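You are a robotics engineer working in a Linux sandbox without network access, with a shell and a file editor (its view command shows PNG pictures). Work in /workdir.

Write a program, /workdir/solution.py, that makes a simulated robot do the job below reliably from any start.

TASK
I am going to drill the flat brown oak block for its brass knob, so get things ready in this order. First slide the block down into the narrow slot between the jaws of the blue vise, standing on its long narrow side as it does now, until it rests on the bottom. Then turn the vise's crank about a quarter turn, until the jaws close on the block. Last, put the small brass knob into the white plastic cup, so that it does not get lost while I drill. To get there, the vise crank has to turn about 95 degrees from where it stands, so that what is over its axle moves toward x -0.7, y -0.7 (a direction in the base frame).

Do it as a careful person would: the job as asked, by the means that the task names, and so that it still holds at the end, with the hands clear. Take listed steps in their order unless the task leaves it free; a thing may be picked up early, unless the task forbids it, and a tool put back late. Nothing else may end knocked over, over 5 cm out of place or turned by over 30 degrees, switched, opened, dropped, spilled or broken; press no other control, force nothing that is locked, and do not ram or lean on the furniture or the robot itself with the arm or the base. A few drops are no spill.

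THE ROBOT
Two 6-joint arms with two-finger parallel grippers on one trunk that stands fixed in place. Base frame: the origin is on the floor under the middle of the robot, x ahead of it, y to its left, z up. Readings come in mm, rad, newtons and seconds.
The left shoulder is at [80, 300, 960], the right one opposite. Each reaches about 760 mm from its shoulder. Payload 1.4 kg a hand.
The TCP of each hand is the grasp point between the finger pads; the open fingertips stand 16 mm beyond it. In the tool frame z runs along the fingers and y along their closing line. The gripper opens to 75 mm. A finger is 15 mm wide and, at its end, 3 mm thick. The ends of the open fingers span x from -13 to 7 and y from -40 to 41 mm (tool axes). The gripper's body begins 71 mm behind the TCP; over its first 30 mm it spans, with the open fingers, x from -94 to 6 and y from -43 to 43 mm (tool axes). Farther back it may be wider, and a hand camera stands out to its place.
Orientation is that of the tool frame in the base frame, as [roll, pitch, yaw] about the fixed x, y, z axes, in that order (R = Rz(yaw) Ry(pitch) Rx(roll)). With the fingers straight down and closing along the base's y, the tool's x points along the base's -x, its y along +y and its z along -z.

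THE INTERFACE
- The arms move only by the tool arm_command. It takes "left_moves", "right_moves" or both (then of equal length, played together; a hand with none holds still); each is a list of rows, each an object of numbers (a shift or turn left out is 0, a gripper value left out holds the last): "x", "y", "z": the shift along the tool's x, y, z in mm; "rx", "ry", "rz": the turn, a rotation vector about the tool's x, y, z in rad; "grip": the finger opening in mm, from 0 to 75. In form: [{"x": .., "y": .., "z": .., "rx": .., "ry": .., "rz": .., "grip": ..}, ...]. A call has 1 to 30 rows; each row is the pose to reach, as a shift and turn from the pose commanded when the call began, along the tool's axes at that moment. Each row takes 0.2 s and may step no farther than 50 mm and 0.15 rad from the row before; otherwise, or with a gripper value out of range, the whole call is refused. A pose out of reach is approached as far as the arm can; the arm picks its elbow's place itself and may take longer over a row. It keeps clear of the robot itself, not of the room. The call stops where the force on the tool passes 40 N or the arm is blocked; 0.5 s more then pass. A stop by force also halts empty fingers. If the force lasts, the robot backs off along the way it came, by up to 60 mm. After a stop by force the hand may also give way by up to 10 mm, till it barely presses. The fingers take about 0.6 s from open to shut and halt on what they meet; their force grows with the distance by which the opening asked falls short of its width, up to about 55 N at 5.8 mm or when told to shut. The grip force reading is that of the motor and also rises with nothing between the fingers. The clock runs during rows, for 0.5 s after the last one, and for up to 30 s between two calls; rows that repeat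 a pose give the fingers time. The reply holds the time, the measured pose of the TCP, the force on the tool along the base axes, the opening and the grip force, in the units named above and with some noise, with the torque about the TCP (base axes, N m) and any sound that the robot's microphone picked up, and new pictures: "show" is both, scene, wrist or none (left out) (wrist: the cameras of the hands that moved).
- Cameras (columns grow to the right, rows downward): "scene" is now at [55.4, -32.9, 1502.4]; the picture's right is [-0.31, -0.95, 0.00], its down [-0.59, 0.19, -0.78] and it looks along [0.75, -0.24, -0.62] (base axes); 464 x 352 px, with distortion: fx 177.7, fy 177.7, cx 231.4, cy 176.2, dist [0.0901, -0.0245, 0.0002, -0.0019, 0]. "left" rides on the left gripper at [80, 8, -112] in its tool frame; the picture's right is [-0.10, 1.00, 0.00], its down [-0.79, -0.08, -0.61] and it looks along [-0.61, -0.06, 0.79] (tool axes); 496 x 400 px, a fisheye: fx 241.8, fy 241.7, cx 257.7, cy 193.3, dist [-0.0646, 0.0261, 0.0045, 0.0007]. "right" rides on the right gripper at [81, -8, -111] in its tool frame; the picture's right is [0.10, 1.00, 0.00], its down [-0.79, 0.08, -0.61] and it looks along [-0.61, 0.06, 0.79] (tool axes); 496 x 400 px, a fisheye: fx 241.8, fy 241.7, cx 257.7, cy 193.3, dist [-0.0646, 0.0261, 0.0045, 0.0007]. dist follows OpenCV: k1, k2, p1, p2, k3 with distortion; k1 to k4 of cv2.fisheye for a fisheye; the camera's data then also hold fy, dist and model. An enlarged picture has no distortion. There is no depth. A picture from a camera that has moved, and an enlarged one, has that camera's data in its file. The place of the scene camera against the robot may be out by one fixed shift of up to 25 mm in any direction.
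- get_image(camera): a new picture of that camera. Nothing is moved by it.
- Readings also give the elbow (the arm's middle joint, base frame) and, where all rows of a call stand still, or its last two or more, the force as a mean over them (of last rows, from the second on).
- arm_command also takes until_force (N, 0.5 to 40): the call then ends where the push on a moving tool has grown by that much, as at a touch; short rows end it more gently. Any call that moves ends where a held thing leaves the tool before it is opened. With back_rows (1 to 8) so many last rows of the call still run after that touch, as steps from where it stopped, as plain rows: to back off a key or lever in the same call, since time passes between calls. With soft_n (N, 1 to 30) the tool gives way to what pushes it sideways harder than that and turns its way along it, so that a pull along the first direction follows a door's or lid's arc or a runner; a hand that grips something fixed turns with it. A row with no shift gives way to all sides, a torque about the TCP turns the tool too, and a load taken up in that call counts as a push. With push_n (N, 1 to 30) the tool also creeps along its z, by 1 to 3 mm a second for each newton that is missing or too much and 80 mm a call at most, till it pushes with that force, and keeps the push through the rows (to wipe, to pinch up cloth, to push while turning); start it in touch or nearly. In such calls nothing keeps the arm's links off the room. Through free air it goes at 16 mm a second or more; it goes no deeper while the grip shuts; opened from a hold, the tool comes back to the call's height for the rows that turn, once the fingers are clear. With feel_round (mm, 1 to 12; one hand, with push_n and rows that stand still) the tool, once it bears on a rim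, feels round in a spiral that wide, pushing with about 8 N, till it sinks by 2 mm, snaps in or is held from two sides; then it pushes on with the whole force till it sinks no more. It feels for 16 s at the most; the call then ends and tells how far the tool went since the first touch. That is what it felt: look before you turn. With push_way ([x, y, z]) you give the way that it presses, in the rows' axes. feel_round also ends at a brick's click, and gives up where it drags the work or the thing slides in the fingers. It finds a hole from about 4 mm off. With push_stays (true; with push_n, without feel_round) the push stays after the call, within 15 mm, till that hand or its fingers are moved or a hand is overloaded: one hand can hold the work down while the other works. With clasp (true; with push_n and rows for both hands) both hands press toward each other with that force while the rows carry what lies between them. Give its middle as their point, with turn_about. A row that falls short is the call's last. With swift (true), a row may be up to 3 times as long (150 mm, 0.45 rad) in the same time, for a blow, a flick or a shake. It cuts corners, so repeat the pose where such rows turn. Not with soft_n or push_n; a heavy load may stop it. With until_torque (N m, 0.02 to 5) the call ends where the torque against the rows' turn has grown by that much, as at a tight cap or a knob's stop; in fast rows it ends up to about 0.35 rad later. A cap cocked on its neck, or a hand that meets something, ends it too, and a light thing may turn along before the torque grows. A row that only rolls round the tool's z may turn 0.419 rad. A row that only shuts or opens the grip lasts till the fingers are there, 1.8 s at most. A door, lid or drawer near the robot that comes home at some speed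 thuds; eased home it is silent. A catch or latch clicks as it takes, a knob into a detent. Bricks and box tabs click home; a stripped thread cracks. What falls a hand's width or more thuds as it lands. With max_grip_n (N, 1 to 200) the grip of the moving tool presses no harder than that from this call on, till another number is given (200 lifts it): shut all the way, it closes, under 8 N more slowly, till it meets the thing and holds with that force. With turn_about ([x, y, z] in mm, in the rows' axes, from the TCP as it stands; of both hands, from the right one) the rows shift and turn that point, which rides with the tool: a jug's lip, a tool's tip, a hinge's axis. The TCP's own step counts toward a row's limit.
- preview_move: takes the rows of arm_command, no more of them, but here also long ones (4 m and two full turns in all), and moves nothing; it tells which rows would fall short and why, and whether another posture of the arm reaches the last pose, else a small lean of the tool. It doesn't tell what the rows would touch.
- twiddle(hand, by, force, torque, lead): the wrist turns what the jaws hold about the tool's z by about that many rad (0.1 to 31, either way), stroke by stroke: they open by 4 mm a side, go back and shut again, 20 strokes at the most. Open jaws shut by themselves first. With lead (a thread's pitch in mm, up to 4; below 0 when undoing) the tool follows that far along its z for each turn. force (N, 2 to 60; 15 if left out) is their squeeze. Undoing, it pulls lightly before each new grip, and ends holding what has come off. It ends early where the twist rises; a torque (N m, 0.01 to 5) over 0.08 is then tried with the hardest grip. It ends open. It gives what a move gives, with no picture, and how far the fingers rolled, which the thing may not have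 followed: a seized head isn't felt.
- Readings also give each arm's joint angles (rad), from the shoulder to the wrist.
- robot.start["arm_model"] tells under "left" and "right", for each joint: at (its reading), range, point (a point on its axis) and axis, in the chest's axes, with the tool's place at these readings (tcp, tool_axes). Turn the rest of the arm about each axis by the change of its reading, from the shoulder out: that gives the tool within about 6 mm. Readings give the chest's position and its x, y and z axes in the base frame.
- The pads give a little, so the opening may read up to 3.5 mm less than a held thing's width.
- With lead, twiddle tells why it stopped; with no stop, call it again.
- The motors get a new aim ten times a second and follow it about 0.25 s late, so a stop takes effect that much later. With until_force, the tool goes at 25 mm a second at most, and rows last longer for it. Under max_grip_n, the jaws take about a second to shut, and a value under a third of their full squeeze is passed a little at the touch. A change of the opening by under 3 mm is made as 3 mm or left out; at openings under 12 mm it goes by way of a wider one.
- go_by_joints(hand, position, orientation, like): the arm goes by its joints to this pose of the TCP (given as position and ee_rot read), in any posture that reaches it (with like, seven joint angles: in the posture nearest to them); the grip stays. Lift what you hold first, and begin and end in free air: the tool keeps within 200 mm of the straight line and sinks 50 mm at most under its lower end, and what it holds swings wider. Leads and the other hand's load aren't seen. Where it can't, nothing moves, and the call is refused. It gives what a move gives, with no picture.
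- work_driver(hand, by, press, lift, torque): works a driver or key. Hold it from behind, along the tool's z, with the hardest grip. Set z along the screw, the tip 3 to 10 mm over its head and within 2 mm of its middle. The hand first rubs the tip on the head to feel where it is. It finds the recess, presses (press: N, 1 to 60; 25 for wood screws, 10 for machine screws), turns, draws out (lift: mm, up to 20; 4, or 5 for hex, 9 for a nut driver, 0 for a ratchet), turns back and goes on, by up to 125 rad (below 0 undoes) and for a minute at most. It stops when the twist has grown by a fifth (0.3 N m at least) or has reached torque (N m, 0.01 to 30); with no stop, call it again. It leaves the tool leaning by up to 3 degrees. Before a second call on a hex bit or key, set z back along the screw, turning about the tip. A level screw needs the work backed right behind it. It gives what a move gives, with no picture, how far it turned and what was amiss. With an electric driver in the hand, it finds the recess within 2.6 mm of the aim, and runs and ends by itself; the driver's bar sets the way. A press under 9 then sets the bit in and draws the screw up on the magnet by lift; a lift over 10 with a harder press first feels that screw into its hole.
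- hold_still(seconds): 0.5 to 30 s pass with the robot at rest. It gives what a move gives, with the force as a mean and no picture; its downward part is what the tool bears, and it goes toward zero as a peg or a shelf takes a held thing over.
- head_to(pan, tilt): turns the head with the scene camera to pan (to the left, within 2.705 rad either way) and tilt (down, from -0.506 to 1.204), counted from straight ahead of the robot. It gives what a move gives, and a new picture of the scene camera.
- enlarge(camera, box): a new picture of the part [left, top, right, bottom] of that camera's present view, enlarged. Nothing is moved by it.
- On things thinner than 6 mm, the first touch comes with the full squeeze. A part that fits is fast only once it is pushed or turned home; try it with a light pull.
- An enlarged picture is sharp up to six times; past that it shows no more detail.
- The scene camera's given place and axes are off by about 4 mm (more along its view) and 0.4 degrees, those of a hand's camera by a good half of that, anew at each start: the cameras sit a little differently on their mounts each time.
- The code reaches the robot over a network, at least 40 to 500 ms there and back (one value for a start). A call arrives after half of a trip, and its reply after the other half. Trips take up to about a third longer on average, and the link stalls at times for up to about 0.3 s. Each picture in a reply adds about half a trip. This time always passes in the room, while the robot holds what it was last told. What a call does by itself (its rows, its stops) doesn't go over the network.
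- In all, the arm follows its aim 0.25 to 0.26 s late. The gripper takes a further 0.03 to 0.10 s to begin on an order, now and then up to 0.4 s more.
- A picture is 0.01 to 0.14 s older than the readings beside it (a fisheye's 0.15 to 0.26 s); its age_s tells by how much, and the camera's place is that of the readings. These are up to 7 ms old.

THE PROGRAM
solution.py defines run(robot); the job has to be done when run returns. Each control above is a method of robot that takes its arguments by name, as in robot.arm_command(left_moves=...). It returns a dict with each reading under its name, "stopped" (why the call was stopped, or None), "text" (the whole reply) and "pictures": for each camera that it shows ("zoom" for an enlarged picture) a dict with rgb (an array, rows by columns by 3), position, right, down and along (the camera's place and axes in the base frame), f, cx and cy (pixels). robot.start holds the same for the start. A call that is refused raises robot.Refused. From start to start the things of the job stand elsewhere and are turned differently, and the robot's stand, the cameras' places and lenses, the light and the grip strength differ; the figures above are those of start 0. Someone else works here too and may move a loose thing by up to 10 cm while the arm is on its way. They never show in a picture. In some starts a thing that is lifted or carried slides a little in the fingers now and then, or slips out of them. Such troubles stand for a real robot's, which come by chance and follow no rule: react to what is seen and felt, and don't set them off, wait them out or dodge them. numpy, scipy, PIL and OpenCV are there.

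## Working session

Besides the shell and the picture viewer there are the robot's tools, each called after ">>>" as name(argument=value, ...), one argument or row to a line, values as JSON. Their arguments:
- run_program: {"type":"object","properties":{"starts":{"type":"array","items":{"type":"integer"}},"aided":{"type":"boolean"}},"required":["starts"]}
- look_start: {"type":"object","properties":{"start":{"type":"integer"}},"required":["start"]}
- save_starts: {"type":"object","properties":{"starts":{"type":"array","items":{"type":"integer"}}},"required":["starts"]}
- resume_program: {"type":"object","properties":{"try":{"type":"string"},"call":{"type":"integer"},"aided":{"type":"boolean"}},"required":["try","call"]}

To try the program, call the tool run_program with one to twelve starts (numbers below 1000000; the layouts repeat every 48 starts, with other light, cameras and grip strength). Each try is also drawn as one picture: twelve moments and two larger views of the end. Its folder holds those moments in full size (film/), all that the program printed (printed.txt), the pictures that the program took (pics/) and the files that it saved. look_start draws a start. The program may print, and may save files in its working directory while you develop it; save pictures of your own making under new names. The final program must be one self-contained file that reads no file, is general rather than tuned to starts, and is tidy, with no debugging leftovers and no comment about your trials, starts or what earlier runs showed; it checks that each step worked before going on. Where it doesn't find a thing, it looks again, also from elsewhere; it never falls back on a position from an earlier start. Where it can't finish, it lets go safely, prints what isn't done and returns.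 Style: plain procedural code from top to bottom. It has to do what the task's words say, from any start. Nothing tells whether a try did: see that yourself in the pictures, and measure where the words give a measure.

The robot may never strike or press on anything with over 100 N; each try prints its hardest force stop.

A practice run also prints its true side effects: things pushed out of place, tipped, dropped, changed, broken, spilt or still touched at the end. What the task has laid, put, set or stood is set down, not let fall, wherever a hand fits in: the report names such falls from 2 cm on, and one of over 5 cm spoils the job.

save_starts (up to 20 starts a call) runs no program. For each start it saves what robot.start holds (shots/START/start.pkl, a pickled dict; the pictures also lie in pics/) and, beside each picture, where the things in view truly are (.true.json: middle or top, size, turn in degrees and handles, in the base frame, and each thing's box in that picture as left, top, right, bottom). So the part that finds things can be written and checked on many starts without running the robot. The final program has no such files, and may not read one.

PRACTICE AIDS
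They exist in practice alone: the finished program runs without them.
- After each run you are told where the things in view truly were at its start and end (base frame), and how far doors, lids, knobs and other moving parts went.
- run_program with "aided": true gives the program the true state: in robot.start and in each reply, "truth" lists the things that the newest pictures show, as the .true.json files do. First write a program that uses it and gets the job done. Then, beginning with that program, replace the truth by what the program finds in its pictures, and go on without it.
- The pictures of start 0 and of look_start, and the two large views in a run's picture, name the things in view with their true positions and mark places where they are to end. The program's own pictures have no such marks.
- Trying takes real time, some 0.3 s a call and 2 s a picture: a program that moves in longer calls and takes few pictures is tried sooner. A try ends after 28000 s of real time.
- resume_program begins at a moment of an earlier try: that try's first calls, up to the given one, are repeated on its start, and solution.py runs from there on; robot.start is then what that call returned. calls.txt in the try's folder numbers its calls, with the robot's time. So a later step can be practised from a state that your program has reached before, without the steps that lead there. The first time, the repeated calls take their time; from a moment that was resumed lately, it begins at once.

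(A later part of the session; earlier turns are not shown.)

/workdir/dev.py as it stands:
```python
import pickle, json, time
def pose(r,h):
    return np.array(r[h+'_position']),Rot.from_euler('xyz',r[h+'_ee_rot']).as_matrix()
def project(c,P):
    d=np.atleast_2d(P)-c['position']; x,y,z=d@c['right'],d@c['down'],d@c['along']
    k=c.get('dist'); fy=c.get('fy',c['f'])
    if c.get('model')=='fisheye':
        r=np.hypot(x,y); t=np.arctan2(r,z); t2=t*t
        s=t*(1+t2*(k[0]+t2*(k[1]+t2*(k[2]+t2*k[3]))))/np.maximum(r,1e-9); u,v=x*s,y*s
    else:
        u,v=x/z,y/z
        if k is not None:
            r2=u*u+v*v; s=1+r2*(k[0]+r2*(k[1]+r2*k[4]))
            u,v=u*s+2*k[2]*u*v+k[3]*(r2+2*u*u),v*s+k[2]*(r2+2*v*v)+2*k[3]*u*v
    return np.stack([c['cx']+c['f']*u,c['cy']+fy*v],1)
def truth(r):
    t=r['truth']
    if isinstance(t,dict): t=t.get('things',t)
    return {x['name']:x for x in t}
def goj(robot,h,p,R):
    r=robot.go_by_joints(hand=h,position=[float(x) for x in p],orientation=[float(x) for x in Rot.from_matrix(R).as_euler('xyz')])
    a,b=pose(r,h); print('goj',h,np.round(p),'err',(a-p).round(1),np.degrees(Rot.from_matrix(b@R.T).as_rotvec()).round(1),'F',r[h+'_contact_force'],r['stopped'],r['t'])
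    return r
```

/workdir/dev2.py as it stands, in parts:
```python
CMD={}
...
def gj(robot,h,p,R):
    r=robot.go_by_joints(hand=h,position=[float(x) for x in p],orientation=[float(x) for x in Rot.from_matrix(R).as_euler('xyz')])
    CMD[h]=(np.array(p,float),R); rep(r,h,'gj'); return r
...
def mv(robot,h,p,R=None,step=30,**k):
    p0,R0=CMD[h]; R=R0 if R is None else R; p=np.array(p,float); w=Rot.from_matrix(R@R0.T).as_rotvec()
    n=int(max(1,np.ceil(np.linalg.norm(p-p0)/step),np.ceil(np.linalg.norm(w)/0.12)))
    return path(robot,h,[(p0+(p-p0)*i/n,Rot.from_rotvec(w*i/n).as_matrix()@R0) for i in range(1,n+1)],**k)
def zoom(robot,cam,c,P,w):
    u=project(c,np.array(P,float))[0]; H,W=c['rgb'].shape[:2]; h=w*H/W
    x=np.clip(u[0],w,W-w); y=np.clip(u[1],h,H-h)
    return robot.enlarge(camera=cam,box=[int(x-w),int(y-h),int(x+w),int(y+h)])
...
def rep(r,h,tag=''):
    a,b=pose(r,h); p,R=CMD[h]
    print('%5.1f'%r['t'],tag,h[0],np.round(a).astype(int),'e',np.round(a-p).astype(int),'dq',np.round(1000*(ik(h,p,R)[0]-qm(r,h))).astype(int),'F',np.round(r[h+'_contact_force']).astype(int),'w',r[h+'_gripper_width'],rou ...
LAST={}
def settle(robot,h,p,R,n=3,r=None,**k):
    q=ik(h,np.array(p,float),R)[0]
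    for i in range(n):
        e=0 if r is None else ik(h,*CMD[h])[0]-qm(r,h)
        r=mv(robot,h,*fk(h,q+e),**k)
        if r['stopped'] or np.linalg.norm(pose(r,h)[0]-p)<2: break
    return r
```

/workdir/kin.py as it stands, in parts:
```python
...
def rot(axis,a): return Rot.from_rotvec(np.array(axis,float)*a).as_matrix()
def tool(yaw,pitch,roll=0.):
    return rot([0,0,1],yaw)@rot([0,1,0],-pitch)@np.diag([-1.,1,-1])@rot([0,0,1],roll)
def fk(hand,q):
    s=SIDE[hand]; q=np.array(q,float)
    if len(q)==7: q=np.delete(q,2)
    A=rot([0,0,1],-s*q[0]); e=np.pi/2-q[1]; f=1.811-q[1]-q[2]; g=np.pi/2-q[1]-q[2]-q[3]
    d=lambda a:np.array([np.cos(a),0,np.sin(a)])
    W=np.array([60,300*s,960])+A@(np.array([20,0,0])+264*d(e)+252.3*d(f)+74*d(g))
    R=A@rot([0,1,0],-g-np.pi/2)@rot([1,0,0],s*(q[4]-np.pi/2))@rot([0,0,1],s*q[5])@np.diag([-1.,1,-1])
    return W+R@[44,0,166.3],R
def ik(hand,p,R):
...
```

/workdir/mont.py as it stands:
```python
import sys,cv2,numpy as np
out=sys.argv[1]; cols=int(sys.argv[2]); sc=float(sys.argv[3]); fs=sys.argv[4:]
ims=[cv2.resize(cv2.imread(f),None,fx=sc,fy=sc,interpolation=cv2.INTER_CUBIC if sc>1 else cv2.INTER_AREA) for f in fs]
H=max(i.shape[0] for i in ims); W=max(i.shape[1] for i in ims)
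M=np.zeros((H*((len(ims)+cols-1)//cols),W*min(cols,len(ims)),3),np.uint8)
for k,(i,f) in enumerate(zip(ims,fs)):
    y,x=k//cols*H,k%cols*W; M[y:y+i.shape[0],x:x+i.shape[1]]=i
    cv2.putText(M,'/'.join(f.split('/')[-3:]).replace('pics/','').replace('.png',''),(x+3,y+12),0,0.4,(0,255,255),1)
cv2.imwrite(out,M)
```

```bash
cd /workdir; R=$(ls -d runs/*_start9|tail -1); echo $R; head -32 $R/printed.txt | cut -c1-130
```

```text
runs/011_start9
 53.9 gj l [ 565  218 1042] e [ 0 -2  7] dq [ -6  25 -13  24  -9  -7] F [-10  -5  -2] w 75.0 0 
 55.0  l [ 570  198 1010] e [-2  2 -5] dq [  2 -11   4 -25   0  13] F [-5 -1 -3] w 75.0 0 
 56.4  l [ 585  142 1008] e [ 1  0 -3] dq [ 0 -9  4  1  6 -2] F [14  2  3] w 75.0 0 
 57.5  l [ 581  143 1006] e [-1 -1 -1] dq [ 0 -4  1 -3 12 -2] F [3 0 0] w 75.0 0 
 58.6  l [ 581  144 1004] e [-2  0 -2] dq [ 2 -2 -9  0 14 -3] F [-4 -1 -2] w 75.0 0 
 60.0  l [ 580  141 1010] e [-4 -3  4] dq [-2  1  2 -7 30  6] F [-8 -2  0] w 20.6 59 
 61.9  l [ 572  129 1010] e [9 5 3] dq [13 -7  7 44  8 -5] F [9 1 2] w 20.6 59 
     F 2 aim 10 read 10.8 crank 8.8 jaw -0.0 [730.0, 1.0, 995.0] 44.0 []
 63.6  l [ 563  120 1008] e [12  5  7] dq [10 -2 15 38 -6 12] F [14 -3  2] w 20.6 60 
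     F 2 aim 21 read 20.1 crank 19.5 jaw 0.0 [730.0, 1.0, 995.0] 44.0 []
 65.1  l [ 559  116 1006] e [16  8 13] dq [16  7 14 53 -8 19] F [4 6 6] w 20.2 59 
     F 2 aim 30 read 24.7 crank 25.1 jaw 0.7 [730.0, 1.0, 995.0] 44.0 []
 66.8  l [ 554  113 1003] e [31 16 28] dq [ 33  19  29  87 -32  33] F [11  2  6] w 20.1 59 
     F 5 aim 35 read 29.2 crank 29.0 jaw 0.5 [730.0, 1.0, 995.0] 44.0 []
 68.8  l [550 108 999] e [48 20 43] dq [ 44  31  46 131 -57  34] F [8 4 6] w 20.1 59 
     F 8 aim 39 read 34.6 crank 33.6 jaw 0.5 [730.0, 1.0, 995.0] 44.0 []
 70.7  l [544 103 994] e [66 20 62] dq [ 47  51  54 190 -83  38] F [3 6 8] w 20.1 59 
     F 11 aim 45 read 41.4 crank 39.7 jaw 0.5 [730.0, 1.0, 995.0] 44.0 []
 72.2  l [540  99 988] e [67 13 72] dq [ 39  57  64 189 -83  36] F [ 6  4 11] w 20.1 59 
     F 11 aim 51 read 47.7 crank 47.0 jaw 0.5 [730.0, 1.0, 995.0] 44.0 []
 73.8  l [531  92 968] e [62  4 66] dq [ 23  46  60 180 -77  38] F [4 2 7] w 20.9 59 
     F 11 aim 58 read 64.4 crank 79.6 jaw 0.5 [730.0, 1.0, 995.0] 44.0 []
 76.1  l [508 113 928] e [42 13 60] dq [ 113   -3  234 -177  117 -142] F [1 1 1] w 0.0 41 stopped in row 1 (left hand): the held t
     F 11 aim 74 read 95.5 crank 98.1 jaw 6.3 [733.0, 0.0, 1000.0] 45.0 []
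 77.4  l [508 113 928] e [0 1 0] dq [ 1 -1  0 -3  2  0] F [0 0 0] w 0.0 41 
 78.8  l [508 114 928] e [0 1 0] dq [ 1 -1  0 -3  2  0] F [0 1 0] w 59.8 0 
 80.1  l [472 141 978] e [ 3 -2 -1] dq [ -6 -13  11   0  -7  -9] F [ 6 -2  1] w 59.8 0 
crank 98.2 jaw 6.3
 82.2 gj l [ 231  521 1046] e [ 1  1 -4] dq [-4 -8 -7  5 -2 10] F [2 2 2] w 59.8 0 
 84.0 gj r [ 522 -303 1029] e [-4  0 -4] dq [  1   4 -14  -5   8  12] F [-4  0 -2] w 60.0 0 
 85.3  r [ 532 -302  954] e [1 1 7] dq [  0   7  15 -14   6   8] F [ 3 -1  2] w 60.0 0 
 86.8  r [ 567 -304  889] e [-3  0  1] dq [ 1 10 -5 -9  5  6] F [-8  0  0] w 60.0 0 
```

```bash
cd /workdir; P=runs/011_start9/pics; Z=($P/*zoom.png); echo ${#Z[@]}; python3 mont.py pics/m.png 4 1.0 ${Z[1]} ${Z[5]} ${Z[8]} ${Z[9]} ${Z[10]} ${Z[11]} ${Z[12]} ${Z[13]}
```

```text
13
```

View /workdir/pics/m.png

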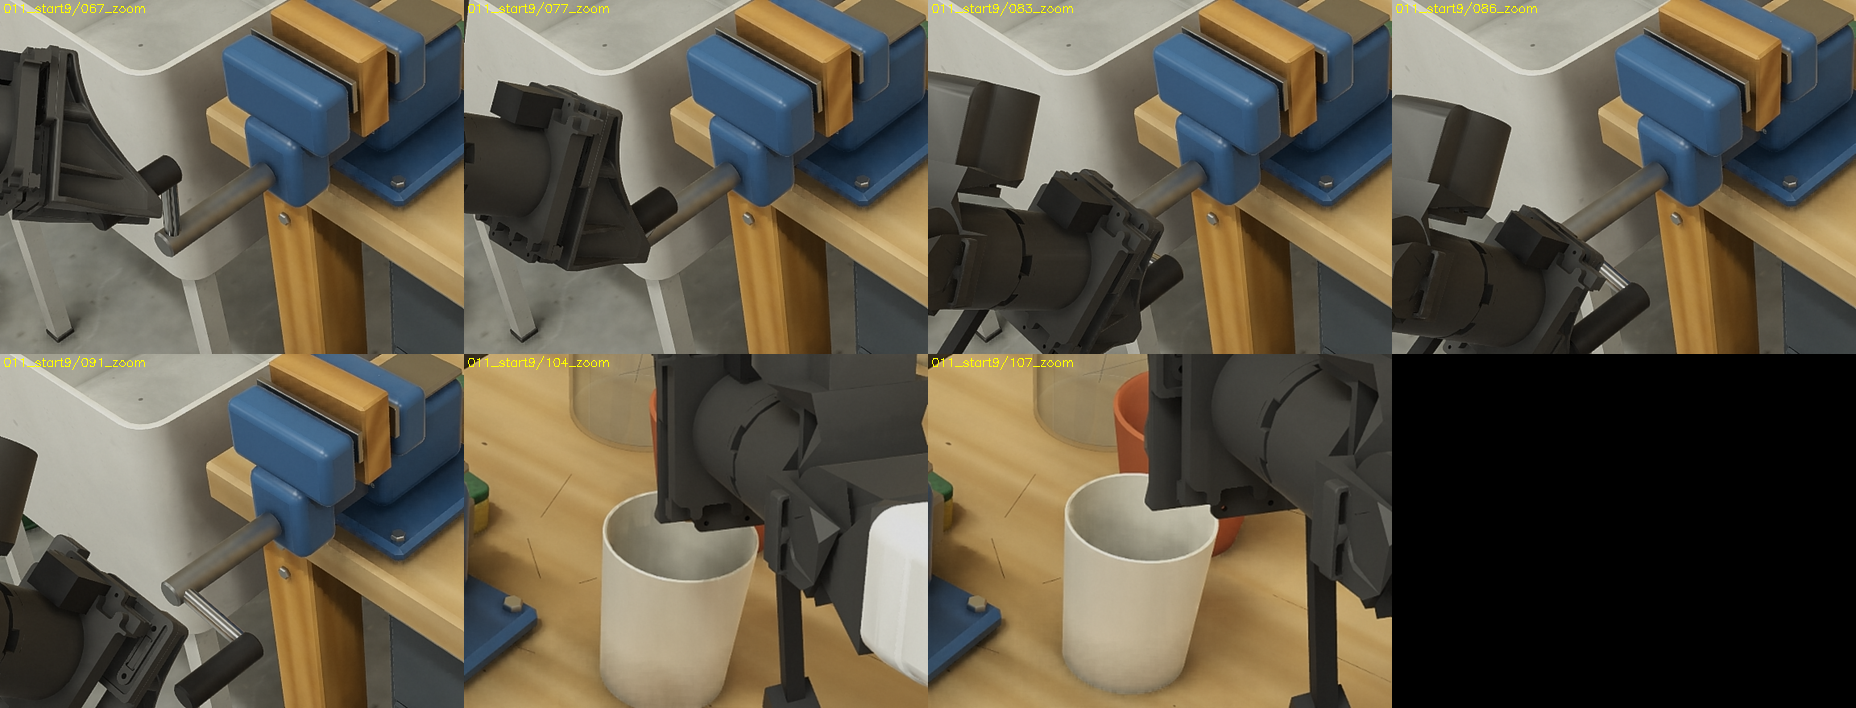

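```bash
cd /workdir; cat > e7.py <<'E'
KP=np.array([80,80,80,10,10,10.])
def jac(h,q):
    return np.array([(fk(h,q+d*1e-4)[0]-fk(h,q)[0])/1e-4/1000 for d in np.eye(6)]).T
def run(robot):
    v=np.array([731.3,4.3,958]); n=np.array([1,-1,0])/2**.5; a=np.cross(Z,n)
    c=robot.get_image(camera='scene')['pictures']['scene']; h='left'
    P=lambda f,x=-200:v+x*n-28*Z+rot(n,f)@(75*Z)
    Rf=lambda f:rot(n,f-np.radians(30))@tool(-np.pi/4,np.radians(72))
    R=Rf(0)
    def show():
        t=truth(zoom(robot,'scene',c,v-80*n,40)); b=np.array(t['oak block']['centre'])-v
        print('     crank',t['vise crank']['now'],'jaw',t['vise jaw']['now'],'block n %.1f a %.1f z %.1f'%(b@n,b@a,b[2]),t['oak block']['yaw'],t['oak block']['tilt']); return t['vise crank']['now']
    r=gj(robot,h,P(0)-80*R[:,2],R)
    r=settle(robot,h,P(0)+[-4,-6,-2],R,r=r,n=2,show='wrist')
    r=mv(robot,h,*CMD[h],grip=0,show='wrist')
    off=pose(r,h)[0]-P(0); F=4; f=0; g=0
    for st in [20,20,15,10,5,5,5,5,5,5,5,5,5,5]:
        g=min(g+np.radians(st),f+np.radians(st+3)); q=ik(h,P(g)+off,Rf(g))[0]; t=np.cross(n,rot(n,g)@Z)
        qc=q+jac(h,q).T@(F*t)/KP
        r=mv(robot,h,*fk(h,qc),step=10); d=pose(r,h)[0]-off-(v-28*Z); f1=np.arctan2(-d@a,d@Z)
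        print('     F',F,'aim',round(np.degrees(g)),'read',round(np.degrees(f1),1),end=''); k=show()
        if g-f1>np.radians(4): F+=2
        f=f1
        if r['stopped'] or F>14 or k>112: break
    r=mv(robot,h,*pose(r,h)); show(); r=mv(robot,h,*CMD[h],grip=60); mv(robot,h,CMD[h][0]-70*CMD[h][1][:,2]); show()
    for i in range(4): robot.hold_still(seconds=3); show()
E
(sed '/^if __name__/,$d' kin.py; cat dev.py dev2.py e7.py) > solution.py; sed -i "s/^    print('%5.1f'%r\['t'\],tag/    if r['stopped'] or tag: print('%5.1f'%r['t'],tag/" solution.py
```

```text
(no output)
```

>>> resume_program(
  try="runs/010_start9",
  call=44,
  aided=true,
)

```text
start 9: the program ran to its end; ended at 100 s after 44 calls; force stops 0; side effects: none; picture: runs/012_start9/film.png
truly, at the start (base frame, mm): oak block middle [630.0, -124.0, 917.0], turned 5.0 degrees; vise jaws top [731.0, 4.0, 958.0], turned -135.0 degrees; vise crank middle [625.0, 111.0, 960.0], turned to 0.0 degrees (shut 0.0, open 360.0); cabinet knob middle [566.0, -303.0, 893.0], turned 139.0 degrees; oil measuring cup middle [739.0, -220.0, 930.0], turned 46.0 degrees; drive sprocket middle [482.0, -409.0, 886.0], turned 45.0 degrees; drive sprocket middle [383.0, -508.0, 886.0], turned 45.0 degrees; rag cabinet top drawer middle [631.0, -349.0, 713.0], slid to -0.0 (shut 0.0, open 392.0); valve cover middle [532.0, -600.0, 902.0], turned 45.0 degrees; vise jaw middle [700.0, 36.0, 968.0], slid to 0.0 (shut 0.0, open 42.0)
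truly, at the end (base frame, mm): oak block middle [730.0, 1.0, 995.0], turned 44.0 degrees; vise jaws top [731.0, 4.0, 958.0], turned -135.0 degrees; vise crank middle [607.0, 91.0, 917.0], turned to 115.1 degrees (shut 0.0, open 360.0); cabinet knob middle [566.0, -303.0, 893.0], turned 139.0 degrees; oil measuring cup middle [739.0, -220.0, 930.0], turned 46.0 degrees; drive sprocket middle [383.0, -508.0, 886.0], turned 45.0 degrees; vise jaw middle [701.0, 35.0, 968.0], slid to 1.4 (shut 0.0, open 42.0); drive sprocket middle [482.0, -409.0, 886.0], turned 45.0 degrees; valve cover middle [532.0, -600.0, 902.0], turned 45.0 degrees; sponge middle [887.0, -80.0, 896.0]
truly, parts that move: vise crank turns from 0 (shut) to 360 (open) degrees: 0 at the start, -1.1 to 115.1 on the way, 115.1 at the end; rag cabinet top drawer slides from 0 (shut) to 392 (open) mm: -0 at the start, -0 to -0 on the way, -0 at the end; vise jaw slides from 0 (shut) to 42 (open) mm: 0 at the start, 0 to 1.5 on the way, 1.4 at the end
 53.7 gj l [ 544  208 1031] e [-1 -1  5] dq [ -3  16  -9  11 -11  -4] F [-4 -1  1] w 75.0 0 
     F 4 aim 20 read 21.6     crank 21.4 jaw 0.5 block n 1.4 a -3.3 z 37.0 44.0 0
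     F 4 aim 40 read 38.0     crank 42.3 jaw 0.5 block n 1.4 a -3.3 z 37.0 44.0 0
     F 4 aim 55 read 50.8     crank 57.7 jaw 0.8 block n 1.4 a -3.3 z 37.0 44.0 0
     F 6 aim 64 read 59.5     crank 67.0 jaw 0.7 block n 1.4 a -3.3 z 37.0 44.0 0
     F 8 aim 68 read 65.9     crank 73.2 jaw 0.8 block n 1.4 a -3.3 z 37.0 44.0 0
     F 8 aim 73 read 70.6     crank 78.4 jaw 0.9 block n 1.4 a -3.3 z 37.0 44.0 0
     F 8 aim 78 read 76.0     crank 83.8 jaw 1.0 block n 1.4 a -3.3 z 37.0 44.0 0
     F 8 aim 83 read 81.1     crank 89.5 jaw 1.0 block n 1.4 a -3.3 z 37.0 44.0 0
     F 8 aim 88 read 85.7     crank 94.4 jaw 1.2 block n 1.4 a -3.3 z 37.0 44.0 0
     F 8 aim 93 read 90.9     crank 99.7 jaw 1.2 block n 1.4 a -3.3 z 37.0 44.0 0
     F 8 aim 98 read 95.9     crank 104.7 jaw 1.3 block n 1.4 a -3.3 z 37.0 44.0 0
     F 8 aim 103 read 101.3     crank 110.0 jaw 1.5 block n 1.4 a -3.3 z 37.0 44.0 0
     F 8 aim 108 read 106.5     crank 114.9 jaw 1.5 block n 1.4 a -3.3 z 37.0 44.0 0
     crank 115.1 jaw 1.4 block n 1.4 a -3.3 z 37.0 44.0 0
     crank 115.1 jaw 1.4 block n 1.4 a -3.3 z 37.0 44.0 0
     crank 115.1 jaw 1.4 block n 1.4 a -3.3 z 37.0 44.0 0
     crank 115.1 jaw 1.4 block n 1.4 a -3.3 z 37.0 44.0 0
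     crank 115.1 jaw 1.4 block n 1.4 a -3.3 z 37.0 44.0 0
     crank 115.1 jaw 1.4 block n 1.4 a -3.3 z 37.0 44.0 0
```

```bash
cd /workdir; ls; cat kin.py; cat dev.py dev2.py
```

```text
dev.py
dev2.py
e1.py
e2.py
e3.py
e4.py
e5.py
e6.py
e7.py
kin.py
mont.py
pics
r2.py
runs
shots
solution.py
start0
tab.py
vfit.pkl
vfit.py
vis.py
vm.py
import numpy as np
from scipy.spatial.transform import Rotation as Rot
SIDE={'left':1,'right':-1}
LO=np.array([-2.58,-1.536,0.035,-1.536,0.035,-2.059]); HI=np.array([3.019,2.059,3.054,1.536,3.106,2.059])
def rot(axis,a): return Rot.from_rotvec(np.array(axis,float)*a).as_matrix()
def tool(yaw,pitch,roll=0.):
    return rot([0,0,1],yaw)@rot([0,1,0],-pitch)@np.diag([-1.,1,-1])@rot([0,0,1],roll)
def fk(hand,q):
    s=SIDE[hand]; q=np.array(q,float)
    if len(q)==7: q=np.delete(q,2)
    A=rot([0,0,1],-s*q[0]); e=np.pi/2-q[1]; f=1.811-q[1]-q[2]; g=np.pi/2-q[1]-q[2]-q[3]
    d=lambda a:np.array([np.cos(a),0,np.sin(a)])
    W=np.array([60,300*s,960])+A@(np.array([20,0,0])+264*d(e)+252.3*d(f)+74*d(g))
    R=A@rot([0,1,0],-g-np.pi/2)@rot([1,0,0],s*(q[4]-np.pi/2))@rot([0,0,1],s*q[5])@np.diag([-1.,1,-1])
    return W+R@[44,0,166.3],R
def ik(hand,p,R):
    s=SIDE[hand]; W=p-R@[44,0,166.3]-[60,300*s,960]
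    az=np.arctan2(W[1],W[0]); B=rot([0,0,1],-az)@R
    g=np.arctan2(B[2,2],B[0,2]); side=np.arcsin(np.clip(B[1,2],-1,1))
    C=(rot([0,1,0],-g-np.pi/2)@rot([1,0,0],side)).T@B@np.diag([-1.,1,-1])
    roll=np.arctan2(C[1,0],C[0,0])
    r=np.hypot(W[0],W[1])-20-74*np.cos(g); z=W[2]-74*np.sin(g); D=np.hypot(r,z)
    c=np.clip((D*D-264**2-252.3**2)/(2*264*252.3),-1,1); b=np.arccos(c)
    e=np.arctan2(z,r)+np.arctan2(252.3*np.sin(b),264+252.3*np.cos(b))
    q1=np.pi/2-e; q2=1.811-q1-(e-b); q3=np.pi/2-q1-q2-g
    q3=(q3+np.pi)%(2*np.pi)-np.pi
    return np.array([-s*az,q1,q2,q3,np.pi/2+s*side,s*roll]),516.3-D
if __name__=='__main__':
    import pickle,json
    for s in [0,4]:
        d=pickle.load(open(f'shots/{s}/start.pkl','rb'))
        for h in ['left','right']:
            q=d['arm_model'][h]['at']; p,R=fk(h,q); print(p.round(1),d[h+'_position'],Rot.from_matrix(R).as_euler('xyz').round(3),d[h+'_ee_rot'],ik(h,p,R)[0].round(3),np.round(q,3))
    for v,yaw in [((731,-66),45),((731,4),45),((696,-31),45),((767,40),45),((564,270),90)]:
      for h in ['right','left']:
       for y in [yaw,yaw-180]:
        for off in [0,35]:
            out=[]
            for th in range(0,100,10):
                R=tool(np.radians(y),np.radians(th)); p=np.array([v[0]-off*np.cos(np.radians(y)),v[1]-off*np.sin(np.radians(y)),1018])
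                q,m=ik(h,p,R); out.append('%4d%s'%(m,' ' if (q>LO).all() and (q<HI).all() else '*'))
            if max(int(o[:4]) for o in out)>-30: print(v,h,y,off,' '.join(out))
import pickle, json, time
def pose(r,h):
    return np.array(r[h+'_position']),Rot.from_euler('xyz',r[h+'_ee_rot']).as_matrix()
def project(c,P):
    d=np.atleast_2d(P)-c['position']; x,y,z=d@c['right'],d@c['down'],d@c['along']
    k=c.get('dist'); fy=c.get('fy',c['f'])
    if c.get('model')=='fisheye':
        r=np.hypot(x,y); t=np.arctan2(r,z); t2=t*t
        s=t*(1+t2*(k[0]+t2*(k[1]+t2*(k[2]+t2*k[3]))))/np.maximum(r,1e-9); u,v=x*s,y*s
    else:
        u,v=x/z,y/z
        if k is not None:
            r2=u*u+v*v; s=1+r2*(k[0]+r2*(k[1]+r2*k[4]))
            u,v=u*s+2*k[2]*u*v+k[3]*(r2+2*u*u),v*s+k[2]*(r2+2*v*v)+2*k[3]*u*v
    return np.stack([c['cx']+c['f']*u,c['cy']+fy*v],1)
def truth(r):
    t=r['truth']
    if isinstance(t,dict): t=t.get('things',t)
    return {x['name']:x for x in t}
def goj(robot,h,p,R):
    r=robot.go_by_joints(hand=h,position=[float(x) for x in p],orientation=[float(x) for x in Rot.from_matrix(R).as_euler('xyz')])
    a,b=pose(r,h); print('goj',h,np.round(p),'err',(a-p).round(1),np.degrees(Rot.from_matrix(b@R.T).as_rotvec()).round(1),'F',r[h+'_contact_force'],r['stopped'],r['t'])
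    return r
CMD={}
Z=np.array([0,0,1.])
def rep(r,h,tag=''):
    a,b=pose(r,h); p,R=CMD[h]
    print(tag,h[0],np.round(p),'err',(a-p).round(1),np.degrees(Rot.from_matrix(b@R.T).as_rotvec()).round(1),'F',r[h+'_contact_force'],'w',r[h+'_gripper_width'],r[h+'_grip_force'],r['stopped'],r['t'])
def gj(robot,h,p,R):
    r=robot.go_by_joints(hand=h,position=[float(x) for x in p],orientation=[float(x) for x in Rot.from_matrix(R).as_euler('xyz')])
    CMD[h]=(np.array(p,float),R); rep(r,h,'gj'); return r
def path(robot,h,poses,grip=None,tag='',**k):
    p0,R0=CMD[h]; rows=[]
    for p,R in poses:
        d=R0.T@(p-p0); w=Rot.from_matrix(R0.T@R).as_rotvec()
        rows.append(dict(zip(['x','y','z','rx','ry','rz'],map(float,np.r_[d,w]))))
        if grip is not None: rows[-1]['grip']=grip
    r=robot.arm_command(**{h+'_moves':rows},**k); CMD[h]=(np.array(poses[-1][0],float),poses[-1][1]); rep(r,h,tag)
    if r['stopped']: CMD[h]=pose(r,h)
    return r
def mv(robot,h,p,R=None,step=30,**k):
    p0,R0=CMD[h]; R=R0 if R is None else R; p=np.array(p,float); w=Rot.from_matrix(R@R0.T).as_rotvec()
    n=int(max(1,np.ceil(np.linalg.norm(p-p0)/step),np.ceil(np.linalg.norm(w)/0.12)))
    return path(robot,h,[(p0+(p-p0)*i/n,Rot.from_rotvec(w*i/n).as_matrix()@R0) for i in range(1,n+1)],**k)
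def zoom(robot,cam,c,P,w):
    u=project(c,np.array(P,float))[0]; H,W=c['rgb'].shape[:2]; h=w*H/W
    x=np.clip(u[0],w,W-w); y=np.clip(u[1],h,H-h)
    return robot.enlarge(camera=cam,box=[int(x-w),int(y-h),int(x+w),int(y+h)])
def tb(r,*names):
    T=truth(r)
    for n in names:
        t=T.get(n); print('   ',n,t and (t.get('centre'),t.get('yaw'),t.get('tilt'),t.get('now')))
    return T
def qm(r,h): return np.delete(np.array(r[h+'_joint angles']),2)
def rep(r,h,tag=''):
    a,b=pose(r,h); p,R=CMD[h]
    print('%5.1f'%r['t'],tag,h[0],np.round(a).astype(int),'e',np.round(a-p).astype(int),'dq',np.round(1000*(ik(h,p,R)[0]-qm(r,h))).astype(int),'F',np.round(r[h+'_contact_force']).astype(int),'w',r[h+'_gripper_width'],round(r[h+'_grip_force']),(r['stopped'] or '')[:70])
LAST={}
def settle(robot,h,p,R,n=3,r=None,**k):
    q=ik(h,np.array(p,float),R)[0]
    for i in range(n):
        e=0 if r is None else ik(h,*CMD[h])[0]-qm(r,h)
        r=mv(robot,h,*fk(h,q+e),**k)
        if r['stopped'] or np.linalg.norm(pose(r,h)[0]-p)<2: break
    return r
```

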